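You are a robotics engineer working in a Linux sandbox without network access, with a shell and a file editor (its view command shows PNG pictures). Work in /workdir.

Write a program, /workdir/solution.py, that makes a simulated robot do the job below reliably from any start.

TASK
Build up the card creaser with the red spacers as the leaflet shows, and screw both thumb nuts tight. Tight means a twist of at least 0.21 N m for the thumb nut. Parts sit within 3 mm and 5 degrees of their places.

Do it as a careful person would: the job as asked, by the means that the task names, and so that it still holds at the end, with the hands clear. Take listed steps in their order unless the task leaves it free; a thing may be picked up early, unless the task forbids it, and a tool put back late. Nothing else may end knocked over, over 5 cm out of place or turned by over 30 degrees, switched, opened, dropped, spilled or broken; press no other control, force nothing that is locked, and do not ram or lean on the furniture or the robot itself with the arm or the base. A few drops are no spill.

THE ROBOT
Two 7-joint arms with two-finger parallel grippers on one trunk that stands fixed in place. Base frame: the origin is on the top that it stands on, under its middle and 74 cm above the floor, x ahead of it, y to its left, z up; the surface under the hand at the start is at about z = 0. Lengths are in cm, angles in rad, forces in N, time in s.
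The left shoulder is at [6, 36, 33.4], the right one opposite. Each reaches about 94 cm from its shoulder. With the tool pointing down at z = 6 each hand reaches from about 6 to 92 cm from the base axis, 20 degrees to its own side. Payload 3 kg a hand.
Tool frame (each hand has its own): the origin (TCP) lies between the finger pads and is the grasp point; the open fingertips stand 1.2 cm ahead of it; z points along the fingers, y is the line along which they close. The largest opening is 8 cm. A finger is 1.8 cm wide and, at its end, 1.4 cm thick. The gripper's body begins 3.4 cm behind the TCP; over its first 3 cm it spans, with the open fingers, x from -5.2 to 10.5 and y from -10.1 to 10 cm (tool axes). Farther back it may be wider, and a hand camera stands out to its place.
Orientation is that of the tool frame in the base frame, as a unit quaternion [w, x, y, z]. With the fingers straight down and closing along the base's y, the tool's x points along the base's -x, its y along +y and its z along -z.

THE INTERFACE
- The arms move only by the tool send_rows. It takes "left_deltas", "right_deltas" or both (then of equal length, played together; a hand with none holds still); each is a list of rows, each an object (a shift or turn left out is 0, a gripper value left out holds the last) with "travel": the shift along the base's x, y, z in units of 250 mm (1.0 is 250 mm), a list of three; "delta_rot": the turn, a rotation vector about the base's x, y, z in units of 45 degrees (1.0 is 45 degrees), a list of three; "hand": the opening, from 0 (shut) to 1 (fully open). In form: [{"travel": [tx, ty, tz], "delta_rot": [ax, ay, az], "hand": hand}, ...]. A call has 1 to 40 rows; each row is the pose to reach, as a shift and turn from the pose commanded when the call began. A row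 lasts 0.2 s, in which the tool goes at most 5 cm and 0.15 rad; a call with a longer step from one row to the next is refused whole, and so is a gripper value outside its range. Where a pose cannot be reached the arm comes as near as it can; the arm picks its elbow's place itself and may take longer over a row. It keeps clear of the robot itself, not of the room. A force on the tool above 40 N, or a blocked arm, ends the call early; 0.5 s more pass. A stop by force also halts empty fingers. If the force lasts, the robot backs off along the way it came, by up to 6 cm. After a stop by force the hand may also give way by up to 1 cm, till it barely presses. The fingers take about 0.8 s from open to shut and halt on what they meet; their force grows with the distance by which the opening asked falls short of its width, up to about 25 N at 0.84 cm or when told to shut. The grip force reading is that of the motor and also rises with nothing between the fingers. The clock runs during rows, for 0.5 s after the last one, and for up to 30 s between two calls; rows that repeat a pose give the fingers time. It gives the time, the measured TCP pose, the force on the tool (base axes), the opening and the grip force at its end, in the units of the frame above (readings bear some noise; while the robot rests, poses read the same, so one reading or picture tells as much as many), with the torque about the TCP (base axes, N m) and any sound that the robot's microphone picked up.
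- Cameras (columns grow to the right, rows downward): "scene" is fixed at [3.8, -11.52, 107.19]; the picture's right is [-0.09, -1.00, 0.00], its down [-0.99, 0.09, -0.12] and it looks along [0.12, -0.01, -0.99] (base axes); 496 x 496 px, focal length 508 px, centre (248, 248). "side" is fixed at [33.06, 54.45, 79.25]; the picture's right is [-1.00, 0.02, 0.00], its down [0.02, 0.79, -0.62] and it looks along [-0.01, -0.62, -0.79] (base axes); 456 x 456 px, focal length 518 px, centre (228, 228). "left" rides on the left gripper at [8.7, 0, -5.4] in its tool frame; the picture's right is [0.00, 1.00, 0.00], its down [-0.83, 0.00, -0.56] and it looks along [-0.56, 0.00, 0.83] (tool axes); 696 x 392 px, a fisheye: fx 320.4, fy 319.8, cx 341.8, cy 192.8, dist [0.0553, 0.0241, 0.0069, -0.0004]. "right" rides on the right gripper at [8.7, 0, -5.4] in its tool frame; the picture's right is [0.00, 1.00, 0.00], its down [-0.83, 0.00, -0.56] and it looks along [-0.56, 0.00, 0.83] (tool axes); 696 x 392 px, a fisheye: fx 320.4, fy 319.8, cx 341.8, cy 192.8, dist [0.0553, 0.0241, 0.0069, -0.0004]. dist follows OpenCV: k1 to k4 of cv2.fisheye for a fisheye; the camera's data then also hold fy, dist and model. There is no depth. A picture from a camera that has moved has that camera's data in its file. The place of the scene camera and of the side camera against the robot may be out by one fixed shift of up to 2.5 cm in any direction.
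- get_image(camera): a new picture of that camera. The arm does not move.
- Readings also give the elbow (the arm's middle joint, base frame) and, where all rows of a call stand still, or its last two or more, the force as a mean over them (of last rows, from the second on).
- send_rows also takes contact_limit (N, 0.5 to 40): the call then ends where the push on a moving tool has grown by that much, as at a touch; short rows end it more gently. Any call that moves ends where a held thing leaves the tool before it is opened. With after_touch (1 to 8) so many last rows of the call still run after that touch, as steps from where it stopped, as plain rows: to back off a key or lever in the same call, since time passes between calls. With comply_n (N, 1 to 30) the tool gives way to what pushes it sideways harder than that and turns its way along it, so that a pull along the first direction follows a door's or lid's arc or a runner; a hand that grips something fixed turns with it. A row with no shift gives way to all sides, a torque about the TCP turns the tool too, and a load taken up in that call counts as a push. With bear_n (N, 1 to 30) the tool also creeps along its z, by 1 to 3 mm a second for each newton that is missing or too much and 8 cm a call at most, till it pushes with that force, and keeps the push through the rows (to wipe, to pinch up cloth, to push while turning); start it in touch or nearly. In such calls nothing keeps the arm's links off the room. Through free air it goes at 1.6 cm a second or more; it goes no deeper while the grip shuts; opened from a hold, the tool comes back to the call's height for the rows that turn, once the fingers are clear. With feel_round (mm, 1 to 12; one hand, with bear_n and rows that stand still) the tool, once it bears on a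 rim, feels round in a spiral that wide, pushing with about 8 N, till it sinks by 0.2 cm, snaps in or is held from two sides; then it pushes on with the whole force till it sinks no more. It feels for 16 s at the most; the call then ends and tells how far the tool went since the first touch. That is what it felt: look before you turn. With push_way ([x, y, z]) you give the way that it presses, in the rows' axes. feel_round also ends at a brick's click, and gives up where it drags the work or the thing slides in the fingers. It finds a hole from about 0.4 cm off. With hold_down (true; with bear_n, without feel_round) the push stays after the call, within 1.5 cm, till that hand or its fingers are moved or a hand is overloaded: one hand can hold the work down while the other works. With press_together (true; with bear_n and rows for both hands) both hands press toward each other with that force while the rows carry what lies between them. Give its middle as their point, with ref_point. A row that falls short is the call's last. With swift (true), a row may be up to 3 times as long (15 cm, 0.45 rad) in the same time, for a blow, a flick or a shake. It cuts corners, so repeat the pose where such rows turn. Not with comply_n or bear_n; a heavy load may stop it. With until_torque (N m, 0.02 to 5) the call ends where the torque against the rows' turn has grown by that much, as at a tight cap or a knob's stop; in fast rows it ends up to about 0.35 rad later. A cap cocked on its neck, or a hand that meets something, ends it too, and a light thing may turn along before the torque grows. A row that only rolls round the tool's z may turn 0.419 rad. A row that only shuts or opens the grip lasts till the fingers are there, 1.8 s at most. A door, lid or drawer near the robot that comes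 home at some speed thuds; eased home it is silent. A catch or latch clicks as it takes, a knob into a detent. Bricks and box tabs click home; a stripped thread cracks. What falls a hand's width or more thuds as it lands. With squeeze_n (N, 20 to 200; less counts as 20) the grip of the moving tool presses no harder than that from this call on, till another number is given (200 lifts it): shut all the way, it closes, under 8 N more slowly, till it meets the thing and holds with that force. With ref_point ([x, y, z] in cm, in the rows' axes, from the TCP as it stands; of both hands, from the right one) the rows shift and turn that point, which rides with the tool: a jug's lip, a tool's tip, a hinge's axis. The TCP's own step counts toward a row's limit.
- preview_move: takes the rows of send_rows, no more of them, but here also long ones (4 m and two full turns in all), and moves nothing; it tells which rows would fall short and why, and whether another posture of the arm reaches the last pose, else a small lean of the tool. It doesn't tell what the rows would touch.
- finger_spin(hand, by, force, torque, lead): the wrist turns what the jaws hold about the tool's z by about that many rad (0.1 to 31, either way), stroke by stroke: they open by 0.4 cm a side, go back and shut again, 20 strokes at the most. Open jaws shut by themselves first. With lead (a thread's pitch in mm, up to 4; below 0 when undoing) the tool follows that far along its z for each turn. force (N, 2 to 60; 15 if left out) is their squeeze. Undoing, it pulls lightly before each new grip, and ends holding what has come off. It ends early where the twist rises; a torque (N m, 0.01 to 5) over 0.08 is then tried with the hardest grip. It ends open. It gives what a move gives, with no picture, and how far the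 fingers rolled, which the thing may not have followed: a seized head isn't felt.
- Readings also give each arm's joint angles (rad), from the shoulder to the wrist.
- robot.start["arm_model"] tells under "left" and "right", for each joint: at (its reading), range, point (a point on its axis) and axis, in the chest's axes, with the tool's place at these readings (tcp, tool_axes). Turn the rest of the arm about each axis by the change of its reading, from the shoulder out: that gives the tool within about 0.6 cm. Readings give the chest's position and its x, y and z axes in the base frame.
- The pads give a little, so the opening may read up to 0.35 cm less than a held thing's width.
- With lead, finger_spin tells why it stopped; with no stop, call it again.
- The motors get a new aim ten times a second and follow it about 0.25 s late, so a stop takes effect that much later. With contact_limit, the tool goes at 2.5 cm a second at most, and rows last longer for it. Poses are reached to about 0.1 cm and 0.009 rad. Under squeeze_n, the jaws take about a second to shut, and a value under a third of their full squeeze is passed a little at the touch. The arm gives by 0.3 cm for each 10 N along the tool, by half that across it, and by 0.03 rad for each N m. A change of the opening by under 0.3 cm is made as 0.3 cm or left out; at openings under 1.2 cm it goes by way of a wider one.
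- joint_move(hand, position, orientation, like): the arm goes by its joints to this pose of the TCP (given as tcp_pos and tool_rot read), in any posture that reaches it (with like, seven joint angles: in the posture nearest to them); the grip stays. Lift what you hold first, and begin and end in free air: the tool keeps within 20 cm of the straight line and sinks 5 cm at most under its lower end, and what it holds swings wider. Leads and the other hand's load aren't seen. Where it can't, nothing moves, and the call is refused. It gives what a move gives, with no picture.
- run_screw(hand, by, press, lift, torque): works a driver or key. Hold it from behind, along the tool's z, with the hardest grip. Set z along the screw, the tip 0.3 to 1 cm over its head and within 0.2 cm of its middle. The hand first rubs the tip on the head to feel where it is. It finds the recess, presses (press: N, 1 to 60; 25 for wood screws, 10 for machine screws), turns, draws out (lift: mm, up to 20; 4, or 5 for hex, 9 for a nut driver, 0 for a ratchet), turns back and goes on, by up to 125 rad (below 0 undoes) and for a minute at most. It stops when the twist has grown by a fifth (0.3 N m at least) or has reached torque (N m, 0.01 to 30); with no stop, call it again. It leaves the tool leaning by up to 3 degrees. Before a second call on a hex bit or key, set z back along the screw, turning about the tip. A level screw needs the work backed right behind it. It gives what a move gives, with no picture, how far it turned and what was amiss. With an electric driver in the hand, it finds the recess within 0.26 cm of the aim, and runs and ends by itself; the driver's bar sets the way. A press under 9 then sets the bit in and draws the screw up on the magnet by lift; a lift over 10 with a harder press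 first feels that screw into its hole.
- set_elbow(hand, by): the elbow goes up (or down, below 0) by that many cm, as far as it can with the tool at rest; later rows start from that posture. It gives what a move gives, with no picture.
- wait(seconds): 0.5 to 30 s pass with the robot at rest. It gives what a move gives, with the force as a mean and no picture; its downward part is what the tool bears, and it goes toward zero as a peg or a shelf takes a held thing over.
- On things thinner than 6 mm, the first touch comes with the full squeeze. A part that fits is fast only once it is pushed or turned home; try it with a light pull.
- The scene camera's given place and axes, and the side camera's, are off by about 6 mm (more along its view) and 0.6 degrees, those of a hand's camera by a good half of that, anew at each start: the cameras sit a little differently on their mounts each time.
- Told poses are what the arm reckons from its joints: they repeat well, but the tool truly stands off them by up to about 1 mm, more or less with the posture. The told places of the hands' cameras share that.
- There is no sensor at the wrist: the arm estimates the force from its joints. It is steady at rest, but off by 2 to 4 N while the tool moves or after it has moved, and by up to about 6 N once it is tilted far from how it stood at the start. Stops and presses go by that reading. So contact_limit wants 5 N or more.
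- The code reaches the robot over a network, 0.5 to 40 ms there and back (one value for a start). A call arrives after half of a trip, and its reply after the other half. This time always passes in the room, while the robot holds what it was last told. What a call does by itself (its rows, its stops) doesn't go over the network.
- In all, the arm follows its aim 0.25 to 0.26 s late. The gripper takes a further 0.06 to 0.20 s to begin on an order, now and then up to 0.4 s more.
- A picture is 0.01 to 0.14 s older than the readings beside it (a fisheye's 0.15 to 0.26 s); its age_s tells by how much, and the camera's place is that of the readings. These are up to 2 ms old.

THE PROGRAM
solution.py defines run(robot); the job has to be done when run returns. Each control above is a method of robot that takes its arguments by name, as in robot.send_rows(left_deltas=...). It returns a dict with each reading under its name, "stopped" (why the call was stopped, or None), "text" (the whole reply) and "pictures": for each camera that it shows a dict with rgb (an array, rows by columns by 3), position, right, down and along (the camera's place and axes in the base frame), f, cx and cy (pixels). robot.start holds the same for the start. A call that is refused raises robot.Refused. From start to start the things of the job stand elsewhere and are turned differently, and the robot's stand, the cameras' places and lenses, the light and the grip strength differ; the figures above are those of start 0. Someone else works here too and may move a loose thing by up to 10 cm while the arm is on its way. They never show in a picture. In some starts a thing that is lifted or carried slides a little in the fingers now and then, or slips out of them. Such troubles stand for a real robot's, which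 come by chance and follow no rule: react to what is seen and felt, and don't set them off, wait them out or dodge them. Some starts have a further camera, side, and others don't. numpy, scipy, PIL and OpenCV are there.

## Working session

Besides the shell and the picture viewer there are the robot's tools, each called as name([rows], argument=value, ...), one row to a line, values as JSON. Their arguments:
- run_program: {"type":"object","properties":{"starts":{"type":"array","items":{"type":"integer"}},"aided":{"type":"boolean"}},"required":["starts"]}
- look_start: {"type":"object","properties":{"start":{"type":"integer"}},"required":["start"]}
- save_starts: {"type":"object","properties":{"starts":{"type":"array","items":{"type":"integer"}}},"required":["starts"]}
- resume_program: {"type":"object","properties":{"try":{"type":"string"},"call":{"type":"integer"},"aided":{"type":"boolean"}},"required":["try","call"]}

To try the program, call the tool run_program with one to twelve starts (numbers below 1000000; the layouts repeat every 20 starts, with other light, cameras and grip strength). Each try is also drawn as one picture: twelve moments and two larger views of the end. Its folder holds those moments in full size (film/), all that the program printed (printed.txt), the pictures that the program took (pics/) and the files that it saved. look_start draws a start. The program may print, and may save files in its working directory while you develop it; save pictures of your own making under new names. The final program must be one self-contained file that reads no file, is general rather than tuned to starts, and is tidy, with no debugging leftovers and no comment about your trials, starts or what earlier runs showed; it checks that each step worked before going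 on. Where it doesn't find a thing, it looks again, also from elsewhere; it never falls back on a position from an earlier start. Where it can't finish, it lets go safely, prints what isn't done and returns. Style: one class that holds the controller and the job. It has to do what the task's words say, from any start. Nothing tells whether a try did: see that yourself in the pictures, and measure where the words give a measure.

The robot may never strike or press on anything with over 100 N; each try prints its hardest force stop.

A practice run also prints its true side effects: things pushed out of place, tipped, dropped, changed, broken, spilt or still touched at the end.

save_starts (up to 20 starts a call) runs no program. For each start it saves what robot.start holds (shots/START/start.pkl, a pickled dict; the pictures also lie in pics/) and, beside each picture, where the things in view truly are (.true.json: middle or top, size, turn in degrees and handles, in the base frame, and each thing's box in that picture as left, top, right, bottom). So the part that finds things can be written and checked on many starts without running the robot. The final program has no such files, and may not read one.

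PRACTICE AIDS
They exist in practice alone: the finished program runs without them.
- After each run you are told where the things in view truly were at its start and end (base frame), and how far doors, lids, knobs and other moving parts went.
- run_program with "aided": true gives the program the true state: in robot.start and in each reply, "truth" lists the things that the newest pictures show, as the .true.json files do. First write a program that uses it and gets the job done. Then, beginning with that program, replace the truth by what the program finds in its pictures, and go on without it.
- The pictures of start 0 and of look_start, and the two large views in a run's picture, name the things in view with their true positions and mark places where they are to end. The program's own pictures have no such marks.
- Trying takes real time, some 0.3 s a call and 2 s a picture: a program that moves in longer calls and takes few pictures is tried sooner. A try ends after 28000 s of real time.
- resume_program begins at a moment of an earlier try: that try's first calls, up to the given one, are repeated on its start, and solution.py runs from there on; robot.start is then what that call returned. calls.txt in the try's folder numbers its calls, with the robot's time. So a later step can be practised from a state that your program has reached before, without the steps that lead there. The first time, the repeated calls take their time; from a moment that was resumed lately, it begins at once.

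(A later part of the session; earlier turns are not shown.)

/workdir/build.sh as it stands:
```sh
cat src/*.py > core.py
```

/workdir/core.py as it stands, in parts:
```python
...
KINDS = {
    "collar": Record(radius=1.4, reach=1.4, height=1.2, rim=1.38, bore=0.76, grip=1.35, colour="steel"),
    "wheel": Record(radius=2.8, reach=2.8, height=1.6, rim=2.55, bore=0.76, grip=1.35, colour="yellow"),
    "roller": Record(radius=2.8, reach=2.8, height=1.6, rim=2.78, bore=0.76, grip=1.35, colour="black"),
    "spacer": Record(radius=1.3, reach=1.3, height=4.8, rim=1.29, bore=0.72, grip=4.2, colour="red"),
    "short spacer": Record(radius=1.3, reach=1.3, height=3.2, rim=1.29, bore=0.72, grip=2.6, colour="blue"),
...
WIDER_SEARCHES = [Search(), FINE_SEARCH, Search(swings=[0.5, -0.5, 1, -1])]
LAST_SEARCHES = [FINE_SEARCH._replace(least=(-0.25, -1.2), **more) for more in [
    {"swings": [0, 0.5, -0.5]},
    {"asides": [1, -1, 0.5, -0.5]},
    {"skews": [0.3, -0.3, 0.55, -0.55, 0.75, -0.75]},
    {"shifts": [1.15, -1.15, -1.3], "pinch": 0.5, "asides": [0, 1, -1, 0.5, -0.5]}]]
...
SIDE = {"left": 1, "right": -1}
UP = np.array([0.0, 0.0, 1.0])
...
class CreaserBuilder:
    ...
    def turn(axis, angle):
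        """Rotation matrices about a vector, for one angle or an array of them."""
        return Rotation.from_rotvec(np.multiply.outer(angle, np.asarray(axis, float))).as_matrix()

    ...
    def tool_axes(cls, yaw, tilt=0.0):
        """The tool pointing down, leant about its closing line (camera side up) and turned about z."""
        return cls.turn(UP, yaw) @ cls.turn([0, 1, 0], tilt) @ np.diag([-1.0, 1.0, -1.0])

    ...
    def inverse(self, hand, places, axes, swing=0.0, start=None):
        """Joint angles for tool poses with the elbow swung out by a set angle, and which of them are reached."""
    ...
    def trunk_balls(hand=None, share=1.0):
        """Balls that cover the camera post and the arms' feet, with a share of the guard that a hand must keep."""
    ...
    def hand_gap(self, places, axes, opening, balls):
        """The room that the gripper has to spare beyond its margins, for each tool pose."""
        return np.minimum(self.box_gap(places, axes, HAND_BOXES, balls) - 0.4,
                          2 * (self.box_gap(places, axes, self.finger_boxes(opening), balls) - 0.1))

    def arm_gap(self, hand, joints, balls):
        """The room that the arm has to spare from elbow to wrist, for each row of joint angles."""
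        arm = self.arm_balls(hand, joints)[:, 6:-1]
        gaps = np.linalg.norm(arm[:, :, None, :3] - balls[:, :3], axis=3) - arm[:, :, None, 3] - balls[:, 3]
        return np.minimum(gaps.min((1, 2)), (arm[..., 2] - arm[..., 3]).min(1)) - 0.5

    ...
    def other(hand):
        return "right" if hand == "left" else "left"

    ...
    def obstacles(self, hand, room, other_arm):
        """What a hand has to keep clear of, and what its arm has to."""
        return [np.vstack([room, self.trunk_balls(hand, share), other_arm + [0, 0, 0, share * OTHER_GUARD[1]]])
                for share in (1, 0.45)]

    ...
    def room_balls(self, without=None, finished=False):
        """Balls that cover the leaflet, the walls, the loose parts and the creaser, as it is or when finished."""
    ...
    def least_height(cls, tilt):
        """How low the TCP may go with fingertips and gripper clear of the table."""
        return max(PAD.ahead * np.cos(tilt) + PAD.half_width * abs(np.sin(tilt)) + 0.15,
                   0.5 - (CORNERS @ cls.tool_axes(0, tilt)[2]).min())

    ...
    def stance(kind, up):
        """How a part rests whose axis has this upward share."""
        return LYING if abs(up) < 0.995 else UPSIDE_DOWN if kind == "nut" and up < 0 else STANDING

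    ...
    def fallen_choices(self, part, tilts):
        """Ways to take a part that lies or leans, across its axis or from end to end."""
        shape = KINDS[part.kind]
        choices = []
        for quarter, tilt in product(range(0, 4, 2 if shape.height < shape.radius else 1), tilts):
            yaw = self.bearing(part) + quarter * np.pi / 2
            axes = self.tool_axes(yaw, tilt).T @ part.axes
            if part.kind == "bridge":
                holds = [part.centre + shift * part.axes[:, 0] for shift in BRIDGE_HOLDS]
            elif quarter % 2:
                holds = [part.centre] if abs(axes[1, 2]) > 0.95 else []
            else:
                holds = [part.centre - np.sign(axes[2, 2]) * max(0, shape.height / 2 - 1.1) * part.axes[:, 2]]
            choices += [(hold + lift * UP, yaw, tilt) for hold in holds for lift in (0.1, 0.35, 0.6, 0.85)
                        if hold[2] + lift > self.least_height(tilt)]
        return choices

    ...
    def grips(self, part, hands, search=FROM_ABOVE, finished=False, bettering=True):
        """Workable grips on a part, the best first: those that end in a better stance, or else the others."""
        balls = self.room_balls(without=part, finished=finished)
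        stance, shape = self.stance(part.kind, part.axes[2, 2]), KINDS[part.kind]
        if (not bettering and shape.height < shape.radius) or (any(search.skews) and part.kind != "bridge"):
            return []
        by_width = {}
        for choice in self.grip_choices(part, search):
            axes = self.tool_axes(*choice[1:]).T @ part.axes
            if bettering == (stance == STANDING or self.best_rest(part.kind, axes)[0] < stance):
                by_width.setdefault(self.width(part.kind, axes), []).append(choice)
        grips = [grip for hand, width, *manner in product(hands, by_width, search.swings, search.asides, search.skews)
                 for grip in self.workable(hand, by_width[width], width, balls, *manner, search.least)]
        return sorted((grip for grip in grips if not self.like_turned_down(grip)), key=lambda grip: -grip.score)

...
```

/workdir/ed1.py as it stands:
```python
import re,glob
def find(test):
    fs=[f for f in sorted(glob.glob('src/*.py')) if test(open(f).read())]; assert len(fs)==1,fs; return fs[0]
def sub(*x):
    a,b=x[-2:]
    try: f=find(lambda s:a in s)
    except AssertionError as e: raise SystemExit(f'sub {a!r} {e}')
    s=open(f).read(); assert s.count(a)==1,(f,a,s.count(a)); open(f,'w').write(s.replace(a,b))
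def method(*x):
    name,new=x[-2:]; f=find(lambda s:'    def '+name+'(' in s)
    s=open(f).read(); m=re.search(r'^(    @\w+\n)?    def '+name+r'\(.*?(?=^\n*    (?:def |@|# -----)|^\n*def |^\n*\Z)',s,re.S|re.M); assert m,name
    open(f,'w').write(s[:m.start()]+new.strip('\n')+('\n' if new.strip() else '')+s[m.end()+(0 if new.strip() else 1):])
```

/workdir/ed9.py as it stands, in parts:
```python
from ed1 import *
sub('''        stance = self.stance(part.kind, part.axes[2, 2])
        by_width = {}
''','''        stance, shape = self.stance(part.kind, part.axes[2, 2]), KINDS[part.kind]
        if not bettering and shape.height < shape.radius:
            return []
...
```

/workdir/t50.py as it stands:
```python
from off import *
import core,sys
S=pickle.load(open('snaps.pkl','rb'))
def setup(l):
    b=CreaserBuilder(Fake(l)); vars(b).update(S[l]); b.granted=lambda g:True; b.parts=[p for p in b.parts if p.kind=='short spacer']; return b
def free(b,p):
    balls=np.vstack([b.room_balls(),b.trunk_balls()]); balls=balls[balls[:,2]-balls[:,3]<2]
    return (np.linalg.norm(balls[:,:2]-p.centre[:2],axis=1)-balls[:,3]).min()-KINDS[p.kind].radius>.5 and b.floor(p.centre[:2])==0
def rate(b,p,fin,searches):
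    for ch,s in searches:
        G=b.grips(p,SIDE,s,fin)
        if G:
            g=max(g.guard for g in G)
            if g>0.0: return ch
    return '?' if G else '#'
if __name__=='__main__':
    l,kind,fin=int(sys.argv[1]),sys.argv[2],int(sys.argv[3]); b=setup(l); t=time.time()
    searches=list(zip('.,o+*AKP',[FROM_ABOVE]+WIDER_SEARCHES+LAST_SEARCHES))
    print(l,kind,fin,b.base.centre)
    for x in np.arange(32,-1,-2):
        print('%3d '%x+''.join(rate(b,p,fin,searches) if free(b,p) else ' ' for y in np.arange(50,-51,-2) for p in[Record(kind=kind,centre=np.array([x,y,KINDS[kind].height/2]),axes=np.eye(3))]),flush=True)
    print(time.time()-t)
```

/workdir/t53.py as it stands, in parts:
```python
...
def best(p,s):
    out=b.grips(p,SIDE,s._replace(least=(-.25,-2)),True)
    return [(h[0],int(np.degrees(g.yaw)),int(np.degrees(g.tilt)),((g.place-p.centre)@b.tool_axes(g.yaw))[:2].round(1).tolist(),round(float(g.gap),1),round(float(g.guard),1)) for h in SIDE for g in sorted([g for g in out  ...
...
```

View /workdir/runs/047_start196/film.png

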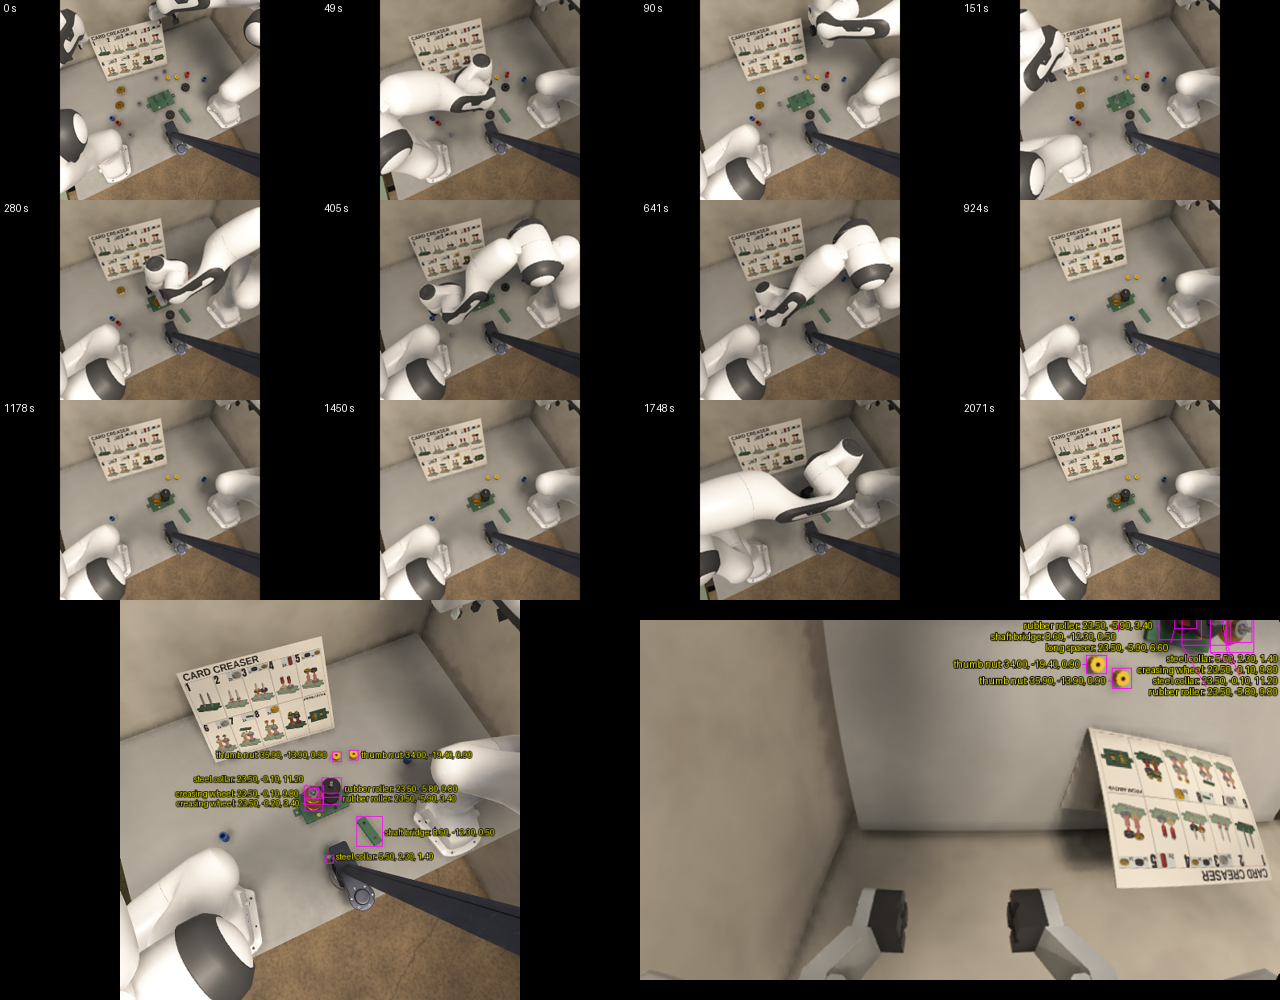

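```bash
cd /workdir; cat t26.py | head -40; ls runs/047_start196/pics | grep png | wc -l; ls runs/047_start196/film
```

```text
import json,glob,sys,numpy as np
run=sys.argv[1]; a,b=int(sys.argv[2]),int(sys.argv[3])
fs=sorted([f for f in glob.glob(run+'/pics/*.json') if 'true' not in f],key=lambda f:int(f.split('/')[-1].split('_')[0]))
for f in fs:
    n=int(f.split('/')[-1].split('_')[0])
    if a<=n<=b and ('left' in f or 'right' in f):
        j=json.load(open(f)); C=np.array([j['right'],j['down'],j['along']]).T
        M=np.array([[0,1,0],[-.83,0,-.56],[-.56,0,.83]]).T; T=C@M.T; p=np.array(j['position'])-T@[8.7,0,-5.4]
        print(f.split('/')[-1][:-5],p.round(2),'yaw',round(np.degrees(np.arctan2(T[1,1],T[0,1]))-90))
241
00_0s.png
01_49s.png
02_90s.png
03_151s.png
04_280s.png
05_405s.png
06_641s.png
07_924s.png
08_1178s.png
09_1450s.png
10_1748s.png
11_2071s.png
```

```bash
cd /workdir; python3 t26.py runs/047_start196 0 2000 | awk 'NR>60 && NR<135' | column -c 200; grep -n "" runs/047_start196/calls.txt | awk '$2>700 && $2<830' | cut -d: -f2 | column -c 200
```

```text
bash: column: command not found
bash: column: command not found
```

```bash
cd /workdir; python3 t26.py runs/047_start196 0 2000 | awk 'NR>85 && NR<135' | tr -s ' ' | paste - - - ; awk '$2>690 && $2<800' runs/047_start196/calls.txt | tr -s ' ' | paste - - - - - -
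```

```text
410_left [23.57 -0.12 18.58] yaw -90	413_left [23.46 -0.05 18.56] yaw -180	418_left [ 25.3 -21.42 8.31] yaw -105
422_left [ 25.3 -21.38 1.29] yaw -105	425_left [ 25.3 -21.38 1.29] yaw -105	430_left [23.54 -5.78 16.98] yaw -90
438_left [23.54 -5.79 18.54] yaw -90	441_left [23.48 -5.78 18.53] yaw -180	448_right [ 41.68 -13.88 8.35] yaw 15
452_right [ 41.69 -13.85 1.38] yaw 15	455_right [ 41.69 -13.85 1.37] yaw 15	461_right [23.49 0.03 16.96] yaw 90
468_right [ 2.351e+01 -2.000e-02 1.859e+01] yaw 90	471_right [23.47 -0.04 18.62] yaw -180	476_right [12.03 20.29 8.23] yaw -255
480_right [11.36 22.62 1.68] yaw -255	483_right [11.37 22.63 1.61] yaw -255	486_right [11.96 20.27 8.18] yaw -255
494_right [15.86 15.04 8.21] yaw -180	498_right [13.67 15.17 8.41] yaw -240	502_right [13.73 15.15 1.41] yaw -240
505_right [13.73 15.15 1.41] yaw -240	513_left [36.08 24.01 33.9 ] yaw 0	517_left [25.97 6. 33.97] yaw -180
520_left [20.01 -8.05 33.97] yaw -90	525_right [ 36.07 -23.94 33.99] yaw 0	528_right [25.94 -5.93 33.98] yaw -180
531_right [20.03 8.12 33.99] yaw 90	535_right [12.97 9.08 34. ] yaw -270	538_right [42.04 -1.97 35.97] yaw 0
542_right [ 39.93 -39.98 34. ] yaw -180	548_left [13.03 -9.04 33.91] yaw -90	551_left [42.02 2.02 35.93] yaw 0
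555_left [39.97 39.99 34.01] yaw -180	561_right [ 36.11 -23.93 34.04] yaw 0	564_right [25.94 -5.96 34.03] yaw -180
567_right [19.99 8.13 34.01] yaw -270	572_left [36.06 24.03 33.96] yaw 0	575_left [25.99 6.02 33.93] yaw -180
578_left [20.07 -8.05 33.93] yaw -90	582_left [13.04 -9.06 33.97] yaw -90	585_left [42.07 2.04 35.93] yaw 0
589_left [39.96 40.02 33.97] yaw -180	595_right [13.01 9.11 34.04] yaw -270	598_right [42.1 -1.95 35.97] yaw 0
602_right [ 39.92 -39.99 34. ] yaw -180	608_left [36.03 24.03 33.93] yaw 0	611_left [25.97 5.94 33.97] yaw -180
614_left [20.04 -8.04 33.92] yaw -90		
481 692.0 s joint_move	482 693.0 s wait	483 693.0 s get_image	484 696.2 s joint_move	485 697.2 s wait	486 697.2 s get_image
487 728.2 s joint_move	488 729.2 s wait	489 729.2 s get_image	490 731.1 s joint_move	491 732.2 s wait	492 732.2 s get_image
493 735.6 s joint_move	494 738.9 s joint_move	495 739.9 s wait	496 739.9 s get_image	497 744.8 s joint_move	498 746.6 s joint_move
499 748.3 s joint_move	500 750.1 s joint_move	501 751.1 s wait	502 751.1 s get_image	503 753.1 s joint_move	504 754.1 s wait
505 754.1 s get_image	506 757.5 s joint_move	507 760.8 s joint_move	508 761.8 s wait	509 761.8 s get_image	510 791.8 s preview_move
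511 797.0 s joint_move	512 798.7 s joint_move	513 799.7 s wait	514 799.7 s get_image		
```

```bash
cd /workdir; cat off.py; cat t52.py; cat exp12.py | head -50
```

```text
import pickle,glob,numpy as np,cv2,time
from core import *
from PIL import Image
np.set_printoptions(precision=2,suppress=True,linewidth=170)
NAME={'steel collar':'collar','creasing wheel':'wheel','rubber roller':'roller','long spacer':'spacer','short spacer':'short spacer','shaft bridge':'bridge','thumb nut':'nut'}
class Fake:
    def __init__(s,i): s.start=pickle.load(open(f'/workdir/shots/{i%20}/start.pkl','rb'))
def load(run):
    i=int(run.split('start')[-1]); b=CreaserBuilder(Fake(i)); L=pickle.load(open(f'{run}/log.pkl','rb')); V=[]
    for n,c,p,s in L:
        if c in SIDE: v=b.view_of(c,p); v.tag=n; v.st=s; V.append(v)
    return b,V
def truths(V):
    T=[]
    for v in V:
        for t in v.st.get('truth',[]):
            if not any(u['name']==t['name'] and np.allclose(u['centre'],t['centre'],atol=.5) for u in T): T.append(t)
    return T
def draw(b,v,parts,box=None,k=3):
    im=cv2.resize(v.lens['rgb'],None,fx=k,fy=k,interpolation=cv2.INTER_CUBIC)
    for p in parts:
        m=b.match_edges(v,b.outline(p.kind),p.centre,p.axes,2)
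        for P,col,r in((b.project(v,m.points@p.axes.T+p.centre),(255,0,255),18),(m.pixels,(0,255,255),12)):
            for q in P: cv2.circle(im,tuple((((q+.5)*k-.5)*16).astype(int)),r,col,-1,cv2.LINE_AA,4)
    if box is not None:
        c=b.project(v,parts[0].centre).astype(int); x=int(np.clip(c[0]-box[0]//2,0,696-box[0])); y=int(np.clip(c[1]-box[1]//2,0,392-box[1])); im=im[y*k:(y+box[1])*k,x*k:(x+box[0])*k]
    return im
def tile(ims,cols,out='v/a.png'):
    ims=list(ims)+[np.zeros_like(ims[0])]*(-len(ims)%cols)
    Image.fromarray(np.vstack([np.hstack(ims[i:i+cols]) for i in range(0,len(ims),cols)])).save(out)
SURV=sorted(glob.glob('runs/01[34]_start*'))
def load2(run):
    b,V=load(run); b.mounts=V[-1].st['info']['mounts']; b.base=V[-1].st['info']['base']; return b,V
def zoom(b,v,P,size=(200,150),k=4):
    c=b.project(v,np.array(P,float)).astype(int); x=int(np.clip(c[0]-size[0]//2,0,696-size[0])); y=int(np.clip(c[1]-size[1]//2,0,392-size[1]))
    return cv2.resize(v.lens['rgb'][y:y+size[1],x:x+size[0]],None,fx=k,fy=k,interpolation=cv2.INTER_CUBIC)
def surv(n):
    run,P,snap,T=pickle.load(open(f'/workdir/surv/{n}.pkl','rb')); b=CreaserBuilder(Fake(int(run.split('start')[-1]))); vars(b).update(snap); b.held=None
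    for t in T: t['kind']=NAME[t['name']]; t['c']=np.array(t['centre'],float); t['tl']=min(t['tilt'],180-t['tilt'])
    return b,[b.view_of(c,p) for c,p in P],T
def tiltof(p): return np.degrees(np.arccos(min(1,abs(p.axes[2,2]))))
from t50 import *
l,yaw=int(sys.argv[1]),np.radians(float(sys.argv[2])); b=setup(l); t=time.time()
searches=list(zip('.,o+*AKP',[FROM_ABOVE]+WIDER_SEARCHES+LAST_SEARCHES))
balls=np.vstack([b.room_balls(),b.trunk_balls()]); balls=balls[balls[:,2]-balls[:,3]<2]
def free2(p):
    q=b.part_balls(p)[:,:2]; return (np.linalg.norm(balls[:,:2]-q[:,None],axis=2)-balls[:,3]).min()>2.5 and b.floor(p.centre[:2])==0
for x in np.arange(32,-1,-2):
    print('%3d '%x+''.join(rate(b,p,1,searches) if free2(p) else ' ' for y in np.arange(50,-51,-2) for p in[Record(kind='bridge',centre=np.array([x,y,.5]),axes=b.turn(UP,yaw))]),flush=True)
print(time.time()-t)
import sys; sys.path.insert(0,'/workdir')
import dev,numpy as np
from core import *
def S(t,sh=0,a=0,k=0): return Search(tilts=np.radians([t]),shifts=[sh],asides=[a],skews=[k],pinch=.55 if sh else 0,least=(0.2,.6))
TESTS=[[('collar',-18,-1.5,0,0),('collar',-18,-1.5,1,0),('collar',48,1.15,0,0),('collar',48,1.15,-1,0),('collar',-18,0,1,0),('collar',48,0,1,0),('collar',-14,-1.15,.5,0),('collar',-14,-1.5,.5,0),('roller',24,0,1,0),('wheel',0,0,1,0)],
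 [('nut',-18,-1.5,0,0),('nut',-21,-1.5,1,0),('nut',48,1.15,0,0),('nut',48,1.15,-1,0),('nut',48,0,1,0),('spacer',-21,0,1,0),('spacer',60,0,1,0),('spacer',60,1.15,0,0),('spacer',-21,-1.5,0,0)],
 [('bridge',0,0,0,.3),('bridge',0,0,0,-.55),('bridge',0,0,0,.75),('bridge',45,0,0,.3),('bridge',45,0,0,-.55),('bridge',45,0,0,.75),('bridge',-18,0,0,.55),('bridge',0,0,1,0),('bridge',45,0,-1,0),('bridge',24,0,0,-.75)]]
def job(b):
    b.take_stock(); n={5:0,9:1,4:2,12:2}[b.layout]
    for i,(kind,*m) in enumerate(TESTS[n]):
        try:
            b.recover()
            if b.in_doubt: b.park(); b.survey(); b.in_doubt=False
            b.turned_down=[]
            ways=[(p,g) for p in b.parts if p.kind==kind and b.upright(p) for g in b.grips(p,SIDE,S(*m)) if kind!='bridge' or b.layout==4 or abs((g.place-p.centre)@p.axes[:,0])>2.5]
            if not ways: print(kind,m,'no grip'); continue
            p,g=max(ways,key=lambda w:w[1].score); b.say('TEST',kind,m); along=(g.place-p.centre)@p.axes[:,0]
            b.take(p,g); o=b.opening(g.hand); b.back_off(g.hand); b.set_down(); print(kind,m,'ok',o,round(along,1))
        except Setback as e: print(kind,m,'FAIL',e,b.opening('left'),b.opening('right'))
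    b.withdraw()
def main(robot):
    import pickle
    lay=[i for i in(5,9,4,12) if np.allclose(pickle.load(open(f'/workdir/shots/{i}/start.pkl','rb'))['right_tcp_pos'],robot.start['right_tcp_pos'],atol=.5)][0]
    dev.Dev.layout=lay; dev.main(robot,job=job)
```

View /workdir/runs/047_start196/pics/517_left.png

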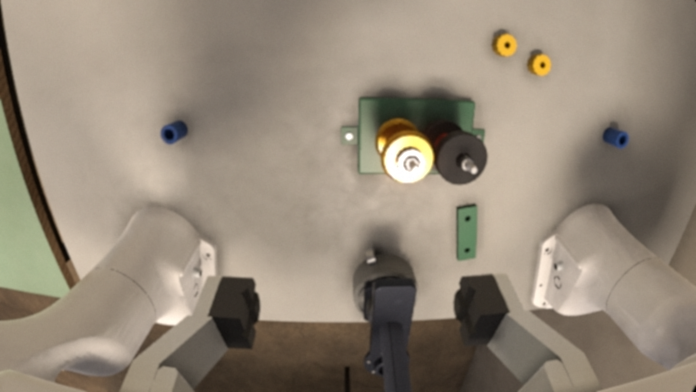

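```bash
cd /workdir; cat t50.py; cat > ed30.py <<'E'
from ed1 import *
sub('for quarter, tilt in product(range(0, 4, 2 if shape.height < shape.radius else 1), tilts):','for quarter, tilt in product(range(0, 4, 2 if part.kind == "bridge" else 1), tilts):')
sub('''        stance, shape = self.stance(part.kind, part.axes[2, 2]), KINDS[part.kind]
        if (not bettering and shape.height < shape.radius) or (any(search.skews) and part.kind != "bridge"):
            return []
''','''        stance = self.stance(part.kind, part.axes[2, 2])
        if any(search.skews) and part.kind != "bridge":
            return []
''')
E
python3 ed30.py; sh build.sh; diff core.py final3.py
```

```text
from off import *
import core,sys
S=pickle.load(open('snaps.pkl','rb'))
def setup(l):
    b=CreaserBuilder(Fake(l)); vars(b).update(S[l]); b.granted=lambda g:True; b.parts=[p for p in b.parts if p.kind=='short spacer']; return b
def free(b,p):
    balls=np.vstack([b.room_balls(),b.trunk_balls()]); balls=balls[balls[:,2]-balls[:,3]<2]
    return (np.linalg.norm(balls[:,:2]-p.centre[:2],axis=1)-balls[:,3]).min()-KINDS[p.kind].radius>.5 and b.floor(p.centre[:2])==0
def rate(b,p,fin,searches):
    for ch,s in searches:
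        G=b.grips(p,SIDE,s,fin)
        if G:
            g=max(g.guard for g in G)
            if g>0.0: return ch
    return '?' if G else '#'
if __name__=='__main__':
    l,kind,fin=int(sys.argv[1]),sys.argv[2],int(sys.argv[3]); b=setup(l); t=time.time()
    searches=list(zip('.,o+*AKP',[FROM_ABOVE]+WIDER_SEARCHES+LAST_SEARCHES))
    print(l,kind,fin,b.base.centre)
    for x in np.arange(32,-1,-2):
        print('%3d '%x+''.join(rate(b,p,fin,searches) if free(b,p) else ' ' for y in np.arange(50,-51,-2) for p in[Record(kind=kind,centre=np.array([x,y,KINDS[kind].height/2]),axes=np.eye(3))]),flush=True)
    print(time.time()-t)
863c863
<         for quarter, tilt in product(range(0, 4, 2 if part.kind == "bridge" else 1), tilts):
---
>         for quarter, tilt in product(range(0, 4, 2 if shape.height < shape.radius else 1), tilts):
938,939c938,939
<         stance = self.stance(part.kind, part.axes[2, 2])
<         if any(search.skews) and part.kind != "bridge":
---
>         stance, shape = self.stance(part.kind, part.axes[2, 2]), KINDS[part.kind]
>         if (not bettering and shape.height < shape.radius) or (any(search.skews) and part.kind != "bridge"):
```

```bash
cd /workdir; export OMP_NUM_THREADS=1; cat > t55.py <<'E'
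from t50 import *
b=setup(16)
for s in b.seats[:9]: s.filled=True
searches=list(zip('o+*AKPQ',WIDER_SEARCHES+LAST_SEARCHES))
def edge(x,y,h,kind='collar'): return Record(kind=kind,centre=np.array([x,y,KINDS[kind].radius]),axes=b.turn(UP,np.radians(h))@b.turn([0,1,0],np.pi/2))
for h in (100,112,125):
    p=edge(5.5,2.3,h)
    for bet in (True,False):
        for ch,s in searches:
            t=time.time(); G=b.grips(p,SIDE,s,False,bet)
            print(h,bet,ch,len(G),[(g.hand,round(np.degrees(g.yaw)),round(np.degrees(g.tilt)),round(g.gap,2),round(g.guard,2)) for g in G[:2]],'%.1fs'%(time.time()-t))
E
python3 t55.py
```

```text
Traceback (most recent call last):
  File "/workdir/t55.py", line 2, in <module>
    b=setup(16)
  File "/workdir/t50.py", line 5, in setup
    b=CreaserBuilder(Fake(l)); vars(b).update(S[l]); b.granted=lambda g:True; b.parts=[p for p in b.parts if p.kind=='short spacer']; return b
                                              ~^^^
KeyError: 16
```

```bash
cd /workdir; export OMP_NUM_THREADS=1; python3 -c "
from t50 import *
for l in S: print(l,S[l]['base'].centre, sum(s.filled for s in S[l]['seats']))"; sed -i 's/setup(16)/setup(int(sys.argv[1]))/' t55.py; python3 t55.py 0
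```

```text
13 [23.54  6.91  0.7 ] 0
6 [23.53 -3.06  0.7 ] 0
17 [23.5  -2.93  0.7 ] 0
7 [23.49 -2.91  0.7 ] 0
19 [23.51  6.99  0.7 ] 0
18 [ 23.44 -12.92   0.7 ] 0
15 [23.44 -2.97  0.7 ] 0
14 [ 23.48 -13.03   0.7 ] 0
11 [23.47 -3.05  0.7 ] 0
10 [23.52  7.06  0.7 ] 0
2 [23.43 -2.96  0.7 ] 0
0 [23.46 -2.97  0.7 ] 0
9 [23.52 -2.94  0.7 ] 0
8 [ 23.45 -13.02   0.7 ] 0
5 [23.46 -3.02  0.7 ] 0
1 [23.5   7.01  0.7 ] 0
100 True o 0 [] 0.0s
100 True + 0 [] 0.0s
100 True * 0 [] 0.0s
100 True A 0 [] 0.0s
100 True K 0 [] 0.0s
100 True P 0 [] 0.0s
100 True Q 0 [] 0.0s
100 False o 0 [] 0.0s
100 False + 0 [] 0.0s
100 False * 0 [] 0.0s
100 False A 0 [] 0.0s
100 False K 0 [] 0.0s
100 False P 0 [] 0.0s
100 False Q 0 [] 0.0s
112 True o 0 [] 0.0s
112 True + 0 [] 0.0s
112 True * 0 [] 0.0s
112 True A 0 [] 0.0s
112 True K 0 [] 0.0s
112 True P 0 [] 0.0s
112 True Q 0 [] 0.0s
112 False o 0 [] 0.0s
112 False + 0 [] 0.0s
112 False * 0 [] 0.0s
112 False A 0 [] 0.0s
112 False K 0 [] 0.0s
112 False P 0 [] 0.0s
112 False Q 0 [] 0.0s
125 True o 0 [] 0.0s
125 True + 0 [] 0.0s
125 True * 0 [] 0.0s
125 True A 0 [] 0.0s
125 True K 0 [] 0.0s
125 True P 0 [] 0.0s
125 True Q 0 [] 0.0s
125 False o 0 [] 0.0s
125 False + 0 [] 0.0s
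125 False * 0 [] 0.0s
125 False A 0 [] 0.0s
125 False K 0 [] 0.0s
125 False P 0 [] 0.0s
125 False Q 0 [] 0.0s
```

```bash
cd /workdir; export OMP_NUM_THREADS=1; cat > t56.py <<'E'
from t50 import *
b=setup(0)
for s in b.seats[:9]: s.filled=True
c=np.array([5.5,2.3,1.4]); balls=b.room_balls(); things=np.vstack([balls,b.trunk_balls()])
for yaw in np.arange(0,360,15):
  row=[]
  for tilt in (-24,-12,0,12,24,35,45,52,60,68):
    A=b.tool_axes(np.radians(yaw),np.radians(tilt)); best=None
    for out in (0,.7,1.2):
        P=c+out*np.array([np.cos(.39),np.sin(.39),0]); P[2]=max(1.5,b.least_height(np.radians(tilt)))
        stops=np.array([P-k*A[:,2] for k in (0,1.75,4.2,7)]); AA=np.array([A]*4)
        g=b.hand_gap(stops,AA,2.4,things).min()
        for hand in SIDE:
            guards,for_arm=b.obstacles(hand,balls[:0],b.parked[b.other(hand)])
            for sw in (0,.5,-.5,1,-1):
                j,r=b.inverse(hand,stops[[0,3]],AA[:2],sw)
                ag=b.arm_gap(hand,j,np.vstack([for_arm,balls[balls[:,2]+balls[:,3]>3]])).min() if r.all() else -9
                k=(min(g,ag),g,ag,hand[0])
                if best is None or k>best: best=k
    row.append('%4.1f/%4.1f%s'%best[1:])
  print('%3d'%yaw,' '.join(row))
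E
python3 t56.py
```

```text
  0 -3.5/-9.0r -3.3/-9.0r -3.3/-0.4l -2.2/-3.3r -2.2/ 1.7r -2.2/ 1.6r -1.4/-1.2l -1.4/-2.8l -0.9/-3.2r -1.2/-4.1r
 15 -3.4/-9.0r -3.8/-4.1r -3.5/-0.4l -3.1/ 0.8r -3.1/ 2.0r -2.6/ 2.6l -1.4/ 1.2l -1.4/ 0.5l -0.9/-0.4l -1.2/-0.7l
 30 -3.4/-9.0r -3.8/-3.8r -3.5/-0.9r -3.1/ 0.9r -3.1/ 2.2r -2.6/ 3.6l -1.4/ 3.5l -1.4/ 2.7l -0.9/ 1.8l -0.9/ 0.8l
 45 -3.8/-3.9l -3.3/-3.1l -3.3/-0.4r -2.3/ 0.8r -2.3/ 2.3r -2.2/ 3.7l -1.4/ 3.8l -1.4/ 2.7l -0.6/ 1.8l  0.5/ 0.8l
 60 -3.4/-3.3l -2.2/-1.2l -2.1/ 0.1r -1.4/ 0.5r -1.4/ 2.4r -1.4/ 3.8l -1.4/ 2.3r -1.4/ 2.2r -0.5/ 1.2r -0.1/ 0.8r
 75 -3.9/-2.7l -3.2/-0.5r -2.4/ 0.1l -1.6/-0.0r -1.4/ 1.2r -1.6/-2.1r -1.4/-1.8r -1.4/-1.4r -1.0/-2.8r -0.8/-3.3r
 90 -4.2/-2.0l -4.1/-0.7r -3.5/ 0.1l -2.8/-0.5r -2.0/-0.2r -1.9/-3.0r -1.7/-3.0r -3.2/-4.3r -3.4/-7.0r -3.2/-8.6r
105 -3.5/-2.0l -3.7/-1.5l -3.6/ 0.1l -3.3/ 0.9l -2.9/-1.5r -2.6/ 3.5l -2.2/-0.6r -1.7/-2.1r -2.2/-3.2r -3.2/-3.2r
120 -2.7/-1.4l -3.4/-2.3l -3.6/-1.4l -3.7/ 0.5l -3.7/ 1.4l -3.6/ 2.7l -3.6/-3.1r -3.2/-1.5r -2.7/ 0.5r -2.3/ 0.8r
135 -2.1/-0.4l -2.8/-2.4l -3.5/-2.9l -4.1/-1.7l -4.4/ 0.0l -4.7/ 0.6l -4.7/ 2.0l -4.6/ 2.4l -4.2/ 1.8l -4.0/ 0.8l
150 -1.4/ 0.8l -2.2/-1.9l -2.4/-4.0l -3.3/-3.8l -4.0/-2.2l -4.7/-1.9l -5.3/-0.6l -5.4/-0.2l -5.3/ 0.6l -5.2/ 0.5l
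165 -1.4/ 1.0l -1.5/-2.5l -2.2/-3.6r -2.3/-5.0l -3.6/-4.1l -4.5/-3.8l -5.7/-3.2l -6.3/-3.5l -6.4/-2.6l -6.3/-1.8l
180 -1.4/ 1.1r -1.4/ 0.4r -2.3/-2.2r -3.6/-4.1r -4.1/-6.8l -5.6/-5.5l -5.4/-4.6l -5.4/-5.3l -5.6/-5.1l -5.8/-5.2l
195 -1.4/ 1.5r -1.4/ 0.5r -2.2/-0.6r -3.5/-2.9r -4.5/-8.1r -5.0/-6.8l -5.0/-6.5r -6.2/-7.3l -5.6/-6.0l -5.4/-5.1l
210 -1.4/ 1.9r -1.4/ 0.6r -2.2/ 0.1l -3.5/-2.6l -4.5/-5.9r -5.0/-6.1r -5.0/-4.5r -5.0/-4.4r -5.1/-4.4r -5.4/-4.0r
225 -1.4/ 2.4r -1.4/ 0.8r -2.3/ 0.1l -3.6/-2.0r -4.2/-3.8r -5.1/-4.1r -5.4/-2.8r -5.4/-2.5r -5.6/-1.9r -5.8/-1.3r
240 -1.4/ 2.5l -1.4/ 0.5r -1.7/ 0.1l -2.4/-1.2l -3.6/-2.3r -4.5/-2.0r -5.7/-1.4r -6.3/-0.7r -6.4/ 0.1r -6.3/ 0.7r
255 -1.4/ 1.1r -1.6/-0.0r -2.4/ 0.1l -3.2/-0.5r -4.0/-1.0r -4.7/-1.1r -5.3/-0.4r -5.5/ 0.4r -5.4/-0.6l -5.2/-0.5l
270 -1.8/-0.2r -2.8/-0.6r -3.5/ 0.1l -4.1/-0.2l -4.4/-1.1l -4.7/-0.9l -4.7/-0.4l -4.7/ 0.4l -4.3/-2.0l -4.0/-3.8l
285 -2.7/-1.6r -3.3/ 0.9l -3.6/ 0.1l -3.7/-0.2l -3.7/-0.6l -3.7/-0.5l -3.6/ 0.3l -3.2/ 1.1l -2.7/ 1.3l -2.4/ 0.2l
300 -3.5/-3.6r -3.7/ 0.7l -3.6/ 0.1l -3.4/-0.2l -3.0/-0.1l -2.6/ 0.2l -2.3/ 0.1l -1.8/-0.1r -1.2/ 0.3r -1.1/-0.0r
315 -4.2/-5.0r -4.1/-0.1l -3.5/ 0.1l -2.8/-0.2l -2.0/ 0.6l -1.4/-0.3l -1.7/-2.1l -1.2/-2.9r -1.2/-3.1l -1.8/-2.5r
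330 -3.9/-9.0r -3.3/-1.2l -2.4/ 0.1l -2.2/-0.3l -1.4/ 0.7l -1.2/-1.5r -1.7/-2.7r -3.2/-3.5r -3.4/-3.8r -3.2/-4.6l
345 -3.4/-9.0r -2.2/-9.0r -2.2/ 0.1l -1.5/-2.5l -1.2/ 1.7l -1.4/-0.1l -1.4/-1.9l -1.4/-3.5l -2.6/-4.0r -1.0/-4.6l
```

```bash
cd /workdir; echo slips $(cat runs/0[34]*_start*/trace.txt 2>/dev/null | grep -c "slipped out"); echo runs $(ls runs/0[34]*_start*/trace.txt | wc -l); grep -h "slipped out" runs/0[34]*_start*/trace.txt | sed 's/.*Setback: //' | sort | uniq -c; grep "PICK" runs/0[34]*_start*/trace.txt | grep -v "up 1.0$\|up -1.0$" | grep -v "runs/039" | sed 's/trace.txt:\[[^]]*\]//' | cut -c6-150
```

```text
slips 41
runs 72
      2 the bridge slipped out of the fingers.
     12 the collar slipped out of the fingers.
      4 the nut slipped out of the fingers.
      4 the roller slipped out of the fingers.
      1 the spacer slipped out of the fingers
      7 the spacer slipped out of the fingers.
     11 the wheel slipped out of the fingers.
031_start1/ PICK nut [ 39.5  -16.99   1.4 ] left [240. -20.] gap 1.0 guard inf up -0.0
031_start5/ PICK nut [37.46 -7.02  1.4 ] left [270. -20.] gap 1.1 guard inf up -0.0
031_start5/ PICK nut [37.46 -7.02  1.4 ] left [-90.  45.] gap 1.1 guard inf up 0.0
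031_start5/ PICK nut [37.46 -7.02  1.4 ] left [-90.  45.] gap 1.1 guard inf up 0.0
031_start5/ PICK spacer [30.05  0.8   1.3 ] right [178. -10.] gap 0.4 guard 18.2 up 0.0
031_start5/ PICK spacer [39.46  6.98  1.3 ] left [-59. -20.] gap 0.9 guard inf up -0.02
031_start9/ PICK nut [37.52  3.06  1.4 ] left [270. -20.] gap 1.5 guard inf up 0.0
031_start9/ PICK nut [37.52  3.06  1.4 ] left [270. -20.] gap 1.5 guard inf up 0.0
031_start9/ PICK nut [37.52  3.06  1.4 ] left [270. -20.] gap 1.5 guard inf up 0.0
031_start9/ PICK spacer [31.22 -6.66  1.3 ] left [184.   0.] gap 1.2 guard inf up 0.0
031_start9/ PICK spacer [ 37.52 -16.94   1.3 ] right [ 60. -20.] gap 1.7 guard inf up 0.01
031_start9/ PICK spacer [30.19  1.15  1.3 ] right [179. -10.] gap 0.8 guard inf up 0.0
031_start9/ PICK spacer [ 39.52 -14.94   1.3 ] right [ 62. -20.] gap 0.9 guard inf up -0.0
031_start9/ PICK spacer [30.59  1.58  1.3 ] right [178. -10.] gap 1.3 guard inf up 0.0
031_start9/ PICK spacer [29.52 19.06  1.3 ] right [150. -20.] gap 1.5 guard 16.7 up 0.0
032_start60/ PICK nut [ 16.12 -17.07   1.4 ] left [151.  35.] gap 0.7 guard 1.2 up 0.0
032_start60/ PICK nut [ 16.03 -17.09   1.4 ] left [152.  24.] gap 0.6 guard 0.9 up 0.0
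032_start60/ PICK nut [ 15.53 -16.99   1.4 ] left [333. -20.] gap 0.7 guard 0.7 up 0.0
032_start60/ PICK nut [37.65 -3.79  1.4 ] left [269. -20.] gap 0.8 guard inf up -0.0
032_start67/ PICK nut [ 37.02 -13.53   1.4 ] left [238. -20.] gap 1.4 guard inf up 0.0
032_start70/ PICK nut [37.02  0.36  1.4 ] right [180.   0.] gap 2.9 guard inf up 0.0
032_start70/ PICK nut [38.19 -0.06  1.4 ] left [210. -18.] gap 0.6 guard inf up 0.0
032_start70/ PICK nut [37.03  2.18  1.4 ] left [182.   0.] gap 2.7 guard inf up 0.0
032_start70/ PICK nut [37.54  1.05  1.4 ] right [ 31. -20.] gap 1.4 guard inf up -0.0
032_start71/ PICK nut [18.23 14.99  1.4 ] right [ 34. -20.] gap 2.0 guard 2.4 up -0.0
032_start71/ PICK nut [35.08  9.85  1.4 ] right [ 89. -20.] gap 1.5 guard inf up 0.0
032_start75/ PICK nut [38.    1.63  1.4 ] right [ 91. -20.] gap 1.0 guard inf up 0.0
032_start75/ PICK nut [38.02  1.62  1.4 ] left [273. -20.] gap 1.3 guard inf up 0.0
032_start77/ PICK nut [ 37.06 -13.56   1.4 ] left [240. -20.] gap 0.8 guard inf up -0.0
032_start77/ PICK nut [35.33  9.83  1.4 ] right [ 89. -20.] gap 1.5 guard inf up 0.0
032_start78/ PICK nut [37.09  1.77  1.4 ] right [ 88. -20.] gap 0.5 guard inf up 0.0
032_start78/ PICK nut [37.7  -8.16  1.4 ] right [ 90. -20.] gap 0.7 guard inf up -0.0
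032_start79/ PICK nut [32.01 -7.63  1.4 ] left [271. -20.] gap 0.9 guard inf up 0.0
032_start79/ PICK nut [37.2   7.77  1.4 ] right [180.   0.] gap 1.4 guard inf up 0.0
032_start79/ PICK nut [37.69  7.09  1.4 ] right [120. -20.] gap 1.3 guard inf up -0.0
034_start93/ PICK collar [67.41 50.24  1.09] left [174.  12.] gap 1.4 guard inf up 0.54
034_start93/ PICK collar [67.41 50.24  1.09] left [174.  12.] gap 1.4 guard inf up 0.54
034_start93/ PICK collar [67.41 50.24  1.09] left [174.  12.] gap 1.4 guard inf up 0.54
034_start93/ PICK collar [67.41 50.24  1.09] left [174.  12.] gap 1.4 guard inf up 0.54
034_start93/ PICK collar [67.41 50.24  1.09] left [174.  12.] gap 1.4 guard inf up 0.54
034_start93/ PICK collar [67.41 50.24  1.09] left [174.  12.] gap 1.4 guard inf up 0.54
034_start93/ PICK collar [67.41 50.24  1.09] left [174.  12.] gap 1.4 guard inf up 0.54
034_start97/ PICK spacer [22.69 15.31  1.3 ] right [196. -20.] gap 1.4 guard 7.7 up 0.0
035_start93/ PICK spacer [ 21.65 -21.14   1.3 ] left [125.  24.] gap 1.5 guard 1.5 up 0.0
035_start93/ PICK spacer [35.39  3.05  1.3 ] left [-150.  -18.] gap 0.8 guard inf up -0.0
038_start154/ PICK collar [23.53 -3.82  1.4 ] left [269. -20.] gap 0.2 guard 5.7 up 0.0
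038_start154/ PICK collar [23.52 -3.85  1.4 ] right [270. -20.] gap 0.2 guard 5.6 up 0.0
038_start154/ PICK collar [54.    7.57  3.36] left [96. 60.] gap 0.5 guard inf up 0.09
038_start154/ PICK collar [23.6  -3.81  1.4 ] left [269. -21.] gap 0.3 guard 5.7 up 0.0
038_start154/ PICK collar [54.57  7.6   3.97] right [97. 51.] gap 0.2 guard inf up 0.1
038_start154/ PICK collar [54.57  7.6   3.97] left [97. 51.] gap 0.2 guard inf up 0.1
045_start183/ PICK roller [26.43 -4.08  2.  ] left [-137.   24.] gap 0.5 guard 7.3 up 0.84
046_start183/ PICK nut [37.71  0.32  1.4 ] left [271. -20.] gap 0.6 guard inf up 0.0
046_start75/ PICK spacer [18.23 16.43  1.31] right [394.   0.] gap 2.3 guard 2.3 up 0.02
046_start75/ PICK spacer [15.32 14.64  1.3 ] right [150. -20.] gap 0.7 guard 4.8 up -0.01
```

```bash
cd /workdir; cat > ed31.py <<'E'
from ed1 import *
sub('for quarter, tilt in product(range(0, 4, 2 if part.kind == "bridge" else 1), tilts):','for quarter, tilt in product(range(0, 4, 2 if shape.height < shape.radius else 1), tilts):')
sub('''        stance = self.stance(part.kind, part.axes[2, 2])
        if any(search.skews) and part.kind != "bridge":
            return []
''','''        stance, shape = self.stance(part.kind, part.axes[2, 2]), KINDS[part.kind]
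        if (not bettering and shape.height < shape.radius) or (any(search.skews) and part.kind != "bridge"):
            return []
''')
E
python3 ed31.py; sh build.sh; diff core.py final3.py && echo same; for s in 201 203 199; do echo $s; python3 t26.py runs/047_start$s 0 2000 | tr -d '[]' | awk '$4<12 && $4>5 {printf "%s(%.0f,%.0f,%.0f|%s) ",$1,$2,$3,$4,$6}'; echo; done
```

```text
same
201
082_right(30,22,8|-15) 113_right(38,26,8|-240) 148_left(45,44,8|-30) 159_left(45,44,8|-30) 170_left(41,-11,8|-30) 178_right(42,-11,8|30) 211_left(37,-1,8|-90) 249_left(33,-7,8|-90) 278_left(24,-14,11|-105) 289_left(24,-14,11|-105) 296_left(31,-7,11|-90) 304_right(32,-7,11|90) 333_right(26,25,11|75) 344_right(26,25,11|75) 353_right(27,21,11|-240) 357_right(25,23,11|-255) 388_right(10,13,8|15) 398_right(10,13,8|15) 408_right(30,26,8|30) 414_right(27,25,8|-255) 446_left(33,-29,8|-75) 473_left(13,-17,8|-150) 483_left(13,-17,8|-150) 490_left(31,-6,8|-90) 498_right(32,-7,8|90) 528_right(33,36,8|-240) 538_right(33,36,8|-240) 545_right(32,25,8|-180) 549_right(30,25,8|-255) 577_right(39,12,8|-247) 605_right(38,14,8|-247) 615_right(38,13,8|-247) 623_right(37,18,8|-240) 627_right(38,17,8|-240) 682_right(37,18,8|-240) 736_left(38,17,8|-60) 746_left(38,17,8|-60) 753_left(37,15,8|-30) 761_right(37,15,8|-210) 791_right(21,-8,9|-270) 841_left(47,26,9|-45) 
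203
089_right(13,6,8|-135) 100_right(13,6,8|-135) 114_right(38,13,8|90) 121_right(31,15,8|0) 153_right(38,13,8|-270) 184_right(11,13,8|0) 195_right(11,13,8|0) 206_right(46,-30,8|-270) 211_right(46,-33,8|45) 241_right(42,-10,8|60) 274_left(32,-25,11|-105) 284_left(32,-25,11|-105) 292_left(40,-13,11|-90) 299_right(40,-13,11|75) 329_right(36,32,11|-270) 340_right(36,32,11|-270) 348_right(35,12,11|60) 352_right(36,13,11|75) 381_right(30,31,8|-210) 391_right(30,31,8|-210) 399_right(38,13,8|-180) 403_right(36,13,8|60) 435_left(43,-23,8|-90) 472_left(49,-24,8|-90) 502_right(41,19,8|30) 532_left(32,-12,8|-90) 562_right(39,8,7|-243) 572_right(39,8,7|-243) 582_right(36,19,7|-240) 586_right(40,13,8|-240) 617_left(39,14,8|-60) 627_left(39,14,8|-60) 634_left(39,16,8|-60) 643_right(40,15,8|-240) 695_left(40,15,8|-60) 706_left(40,15,8|-60) 713_left(40,15,8|-30) 720_right(40,15,8|-30) 748_right(32,24,9|-255) 795_right(30,-4,8|-225) 806_right(30,-4,8|-225) 813_right(34,-7,8|-270) 820_left(34,-5,9|-90) 
199
086_right(32,-2,8|-225) 117_right(30,23,8|-255) 149_right(32,34,8|-240) 187_left(38,41,8|-45) 197_left(38,41,8|-45) 207_left(37,21,8|-180) 217_right(39,21,8|-240) 251_left(14,-13,8|-120) 280_left(31,-31,11|-150) 290_left(31,-31,11|-150) 299_left(33,-7,11|-90) 306_right(34,-9,11|75) 337_left(24,42,9|45) 348_left(24,42,9|45) 357_left(37,17,9|-150) 362_left(41,19,11|-45) 395_right(13,8,8|-143) 406_right(13,7,8|-143) 415_right(26,24,8|-150) 419_right(28,25,8|-255) 449_right(41,-35,8|30) 477_right(37,-17,8|60) 508_left(7,17,6|-60) 586_left(7,17,6|-60) 640_left(29,-26,8|-195) 697_right(6,19,8|-240) 707_right(6,19,8|-240) 716_right(28,24,8|-150) 722_right(25,23,8|-240) 750_right(36,9,8|-159) 777_right(37,-22,9|60) 827_left(15,-6,7|-75) 837_left(15,-6,7|-75) 847_left(29,-11,6|-120) 853_left(32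,-7,9|-90) 
```

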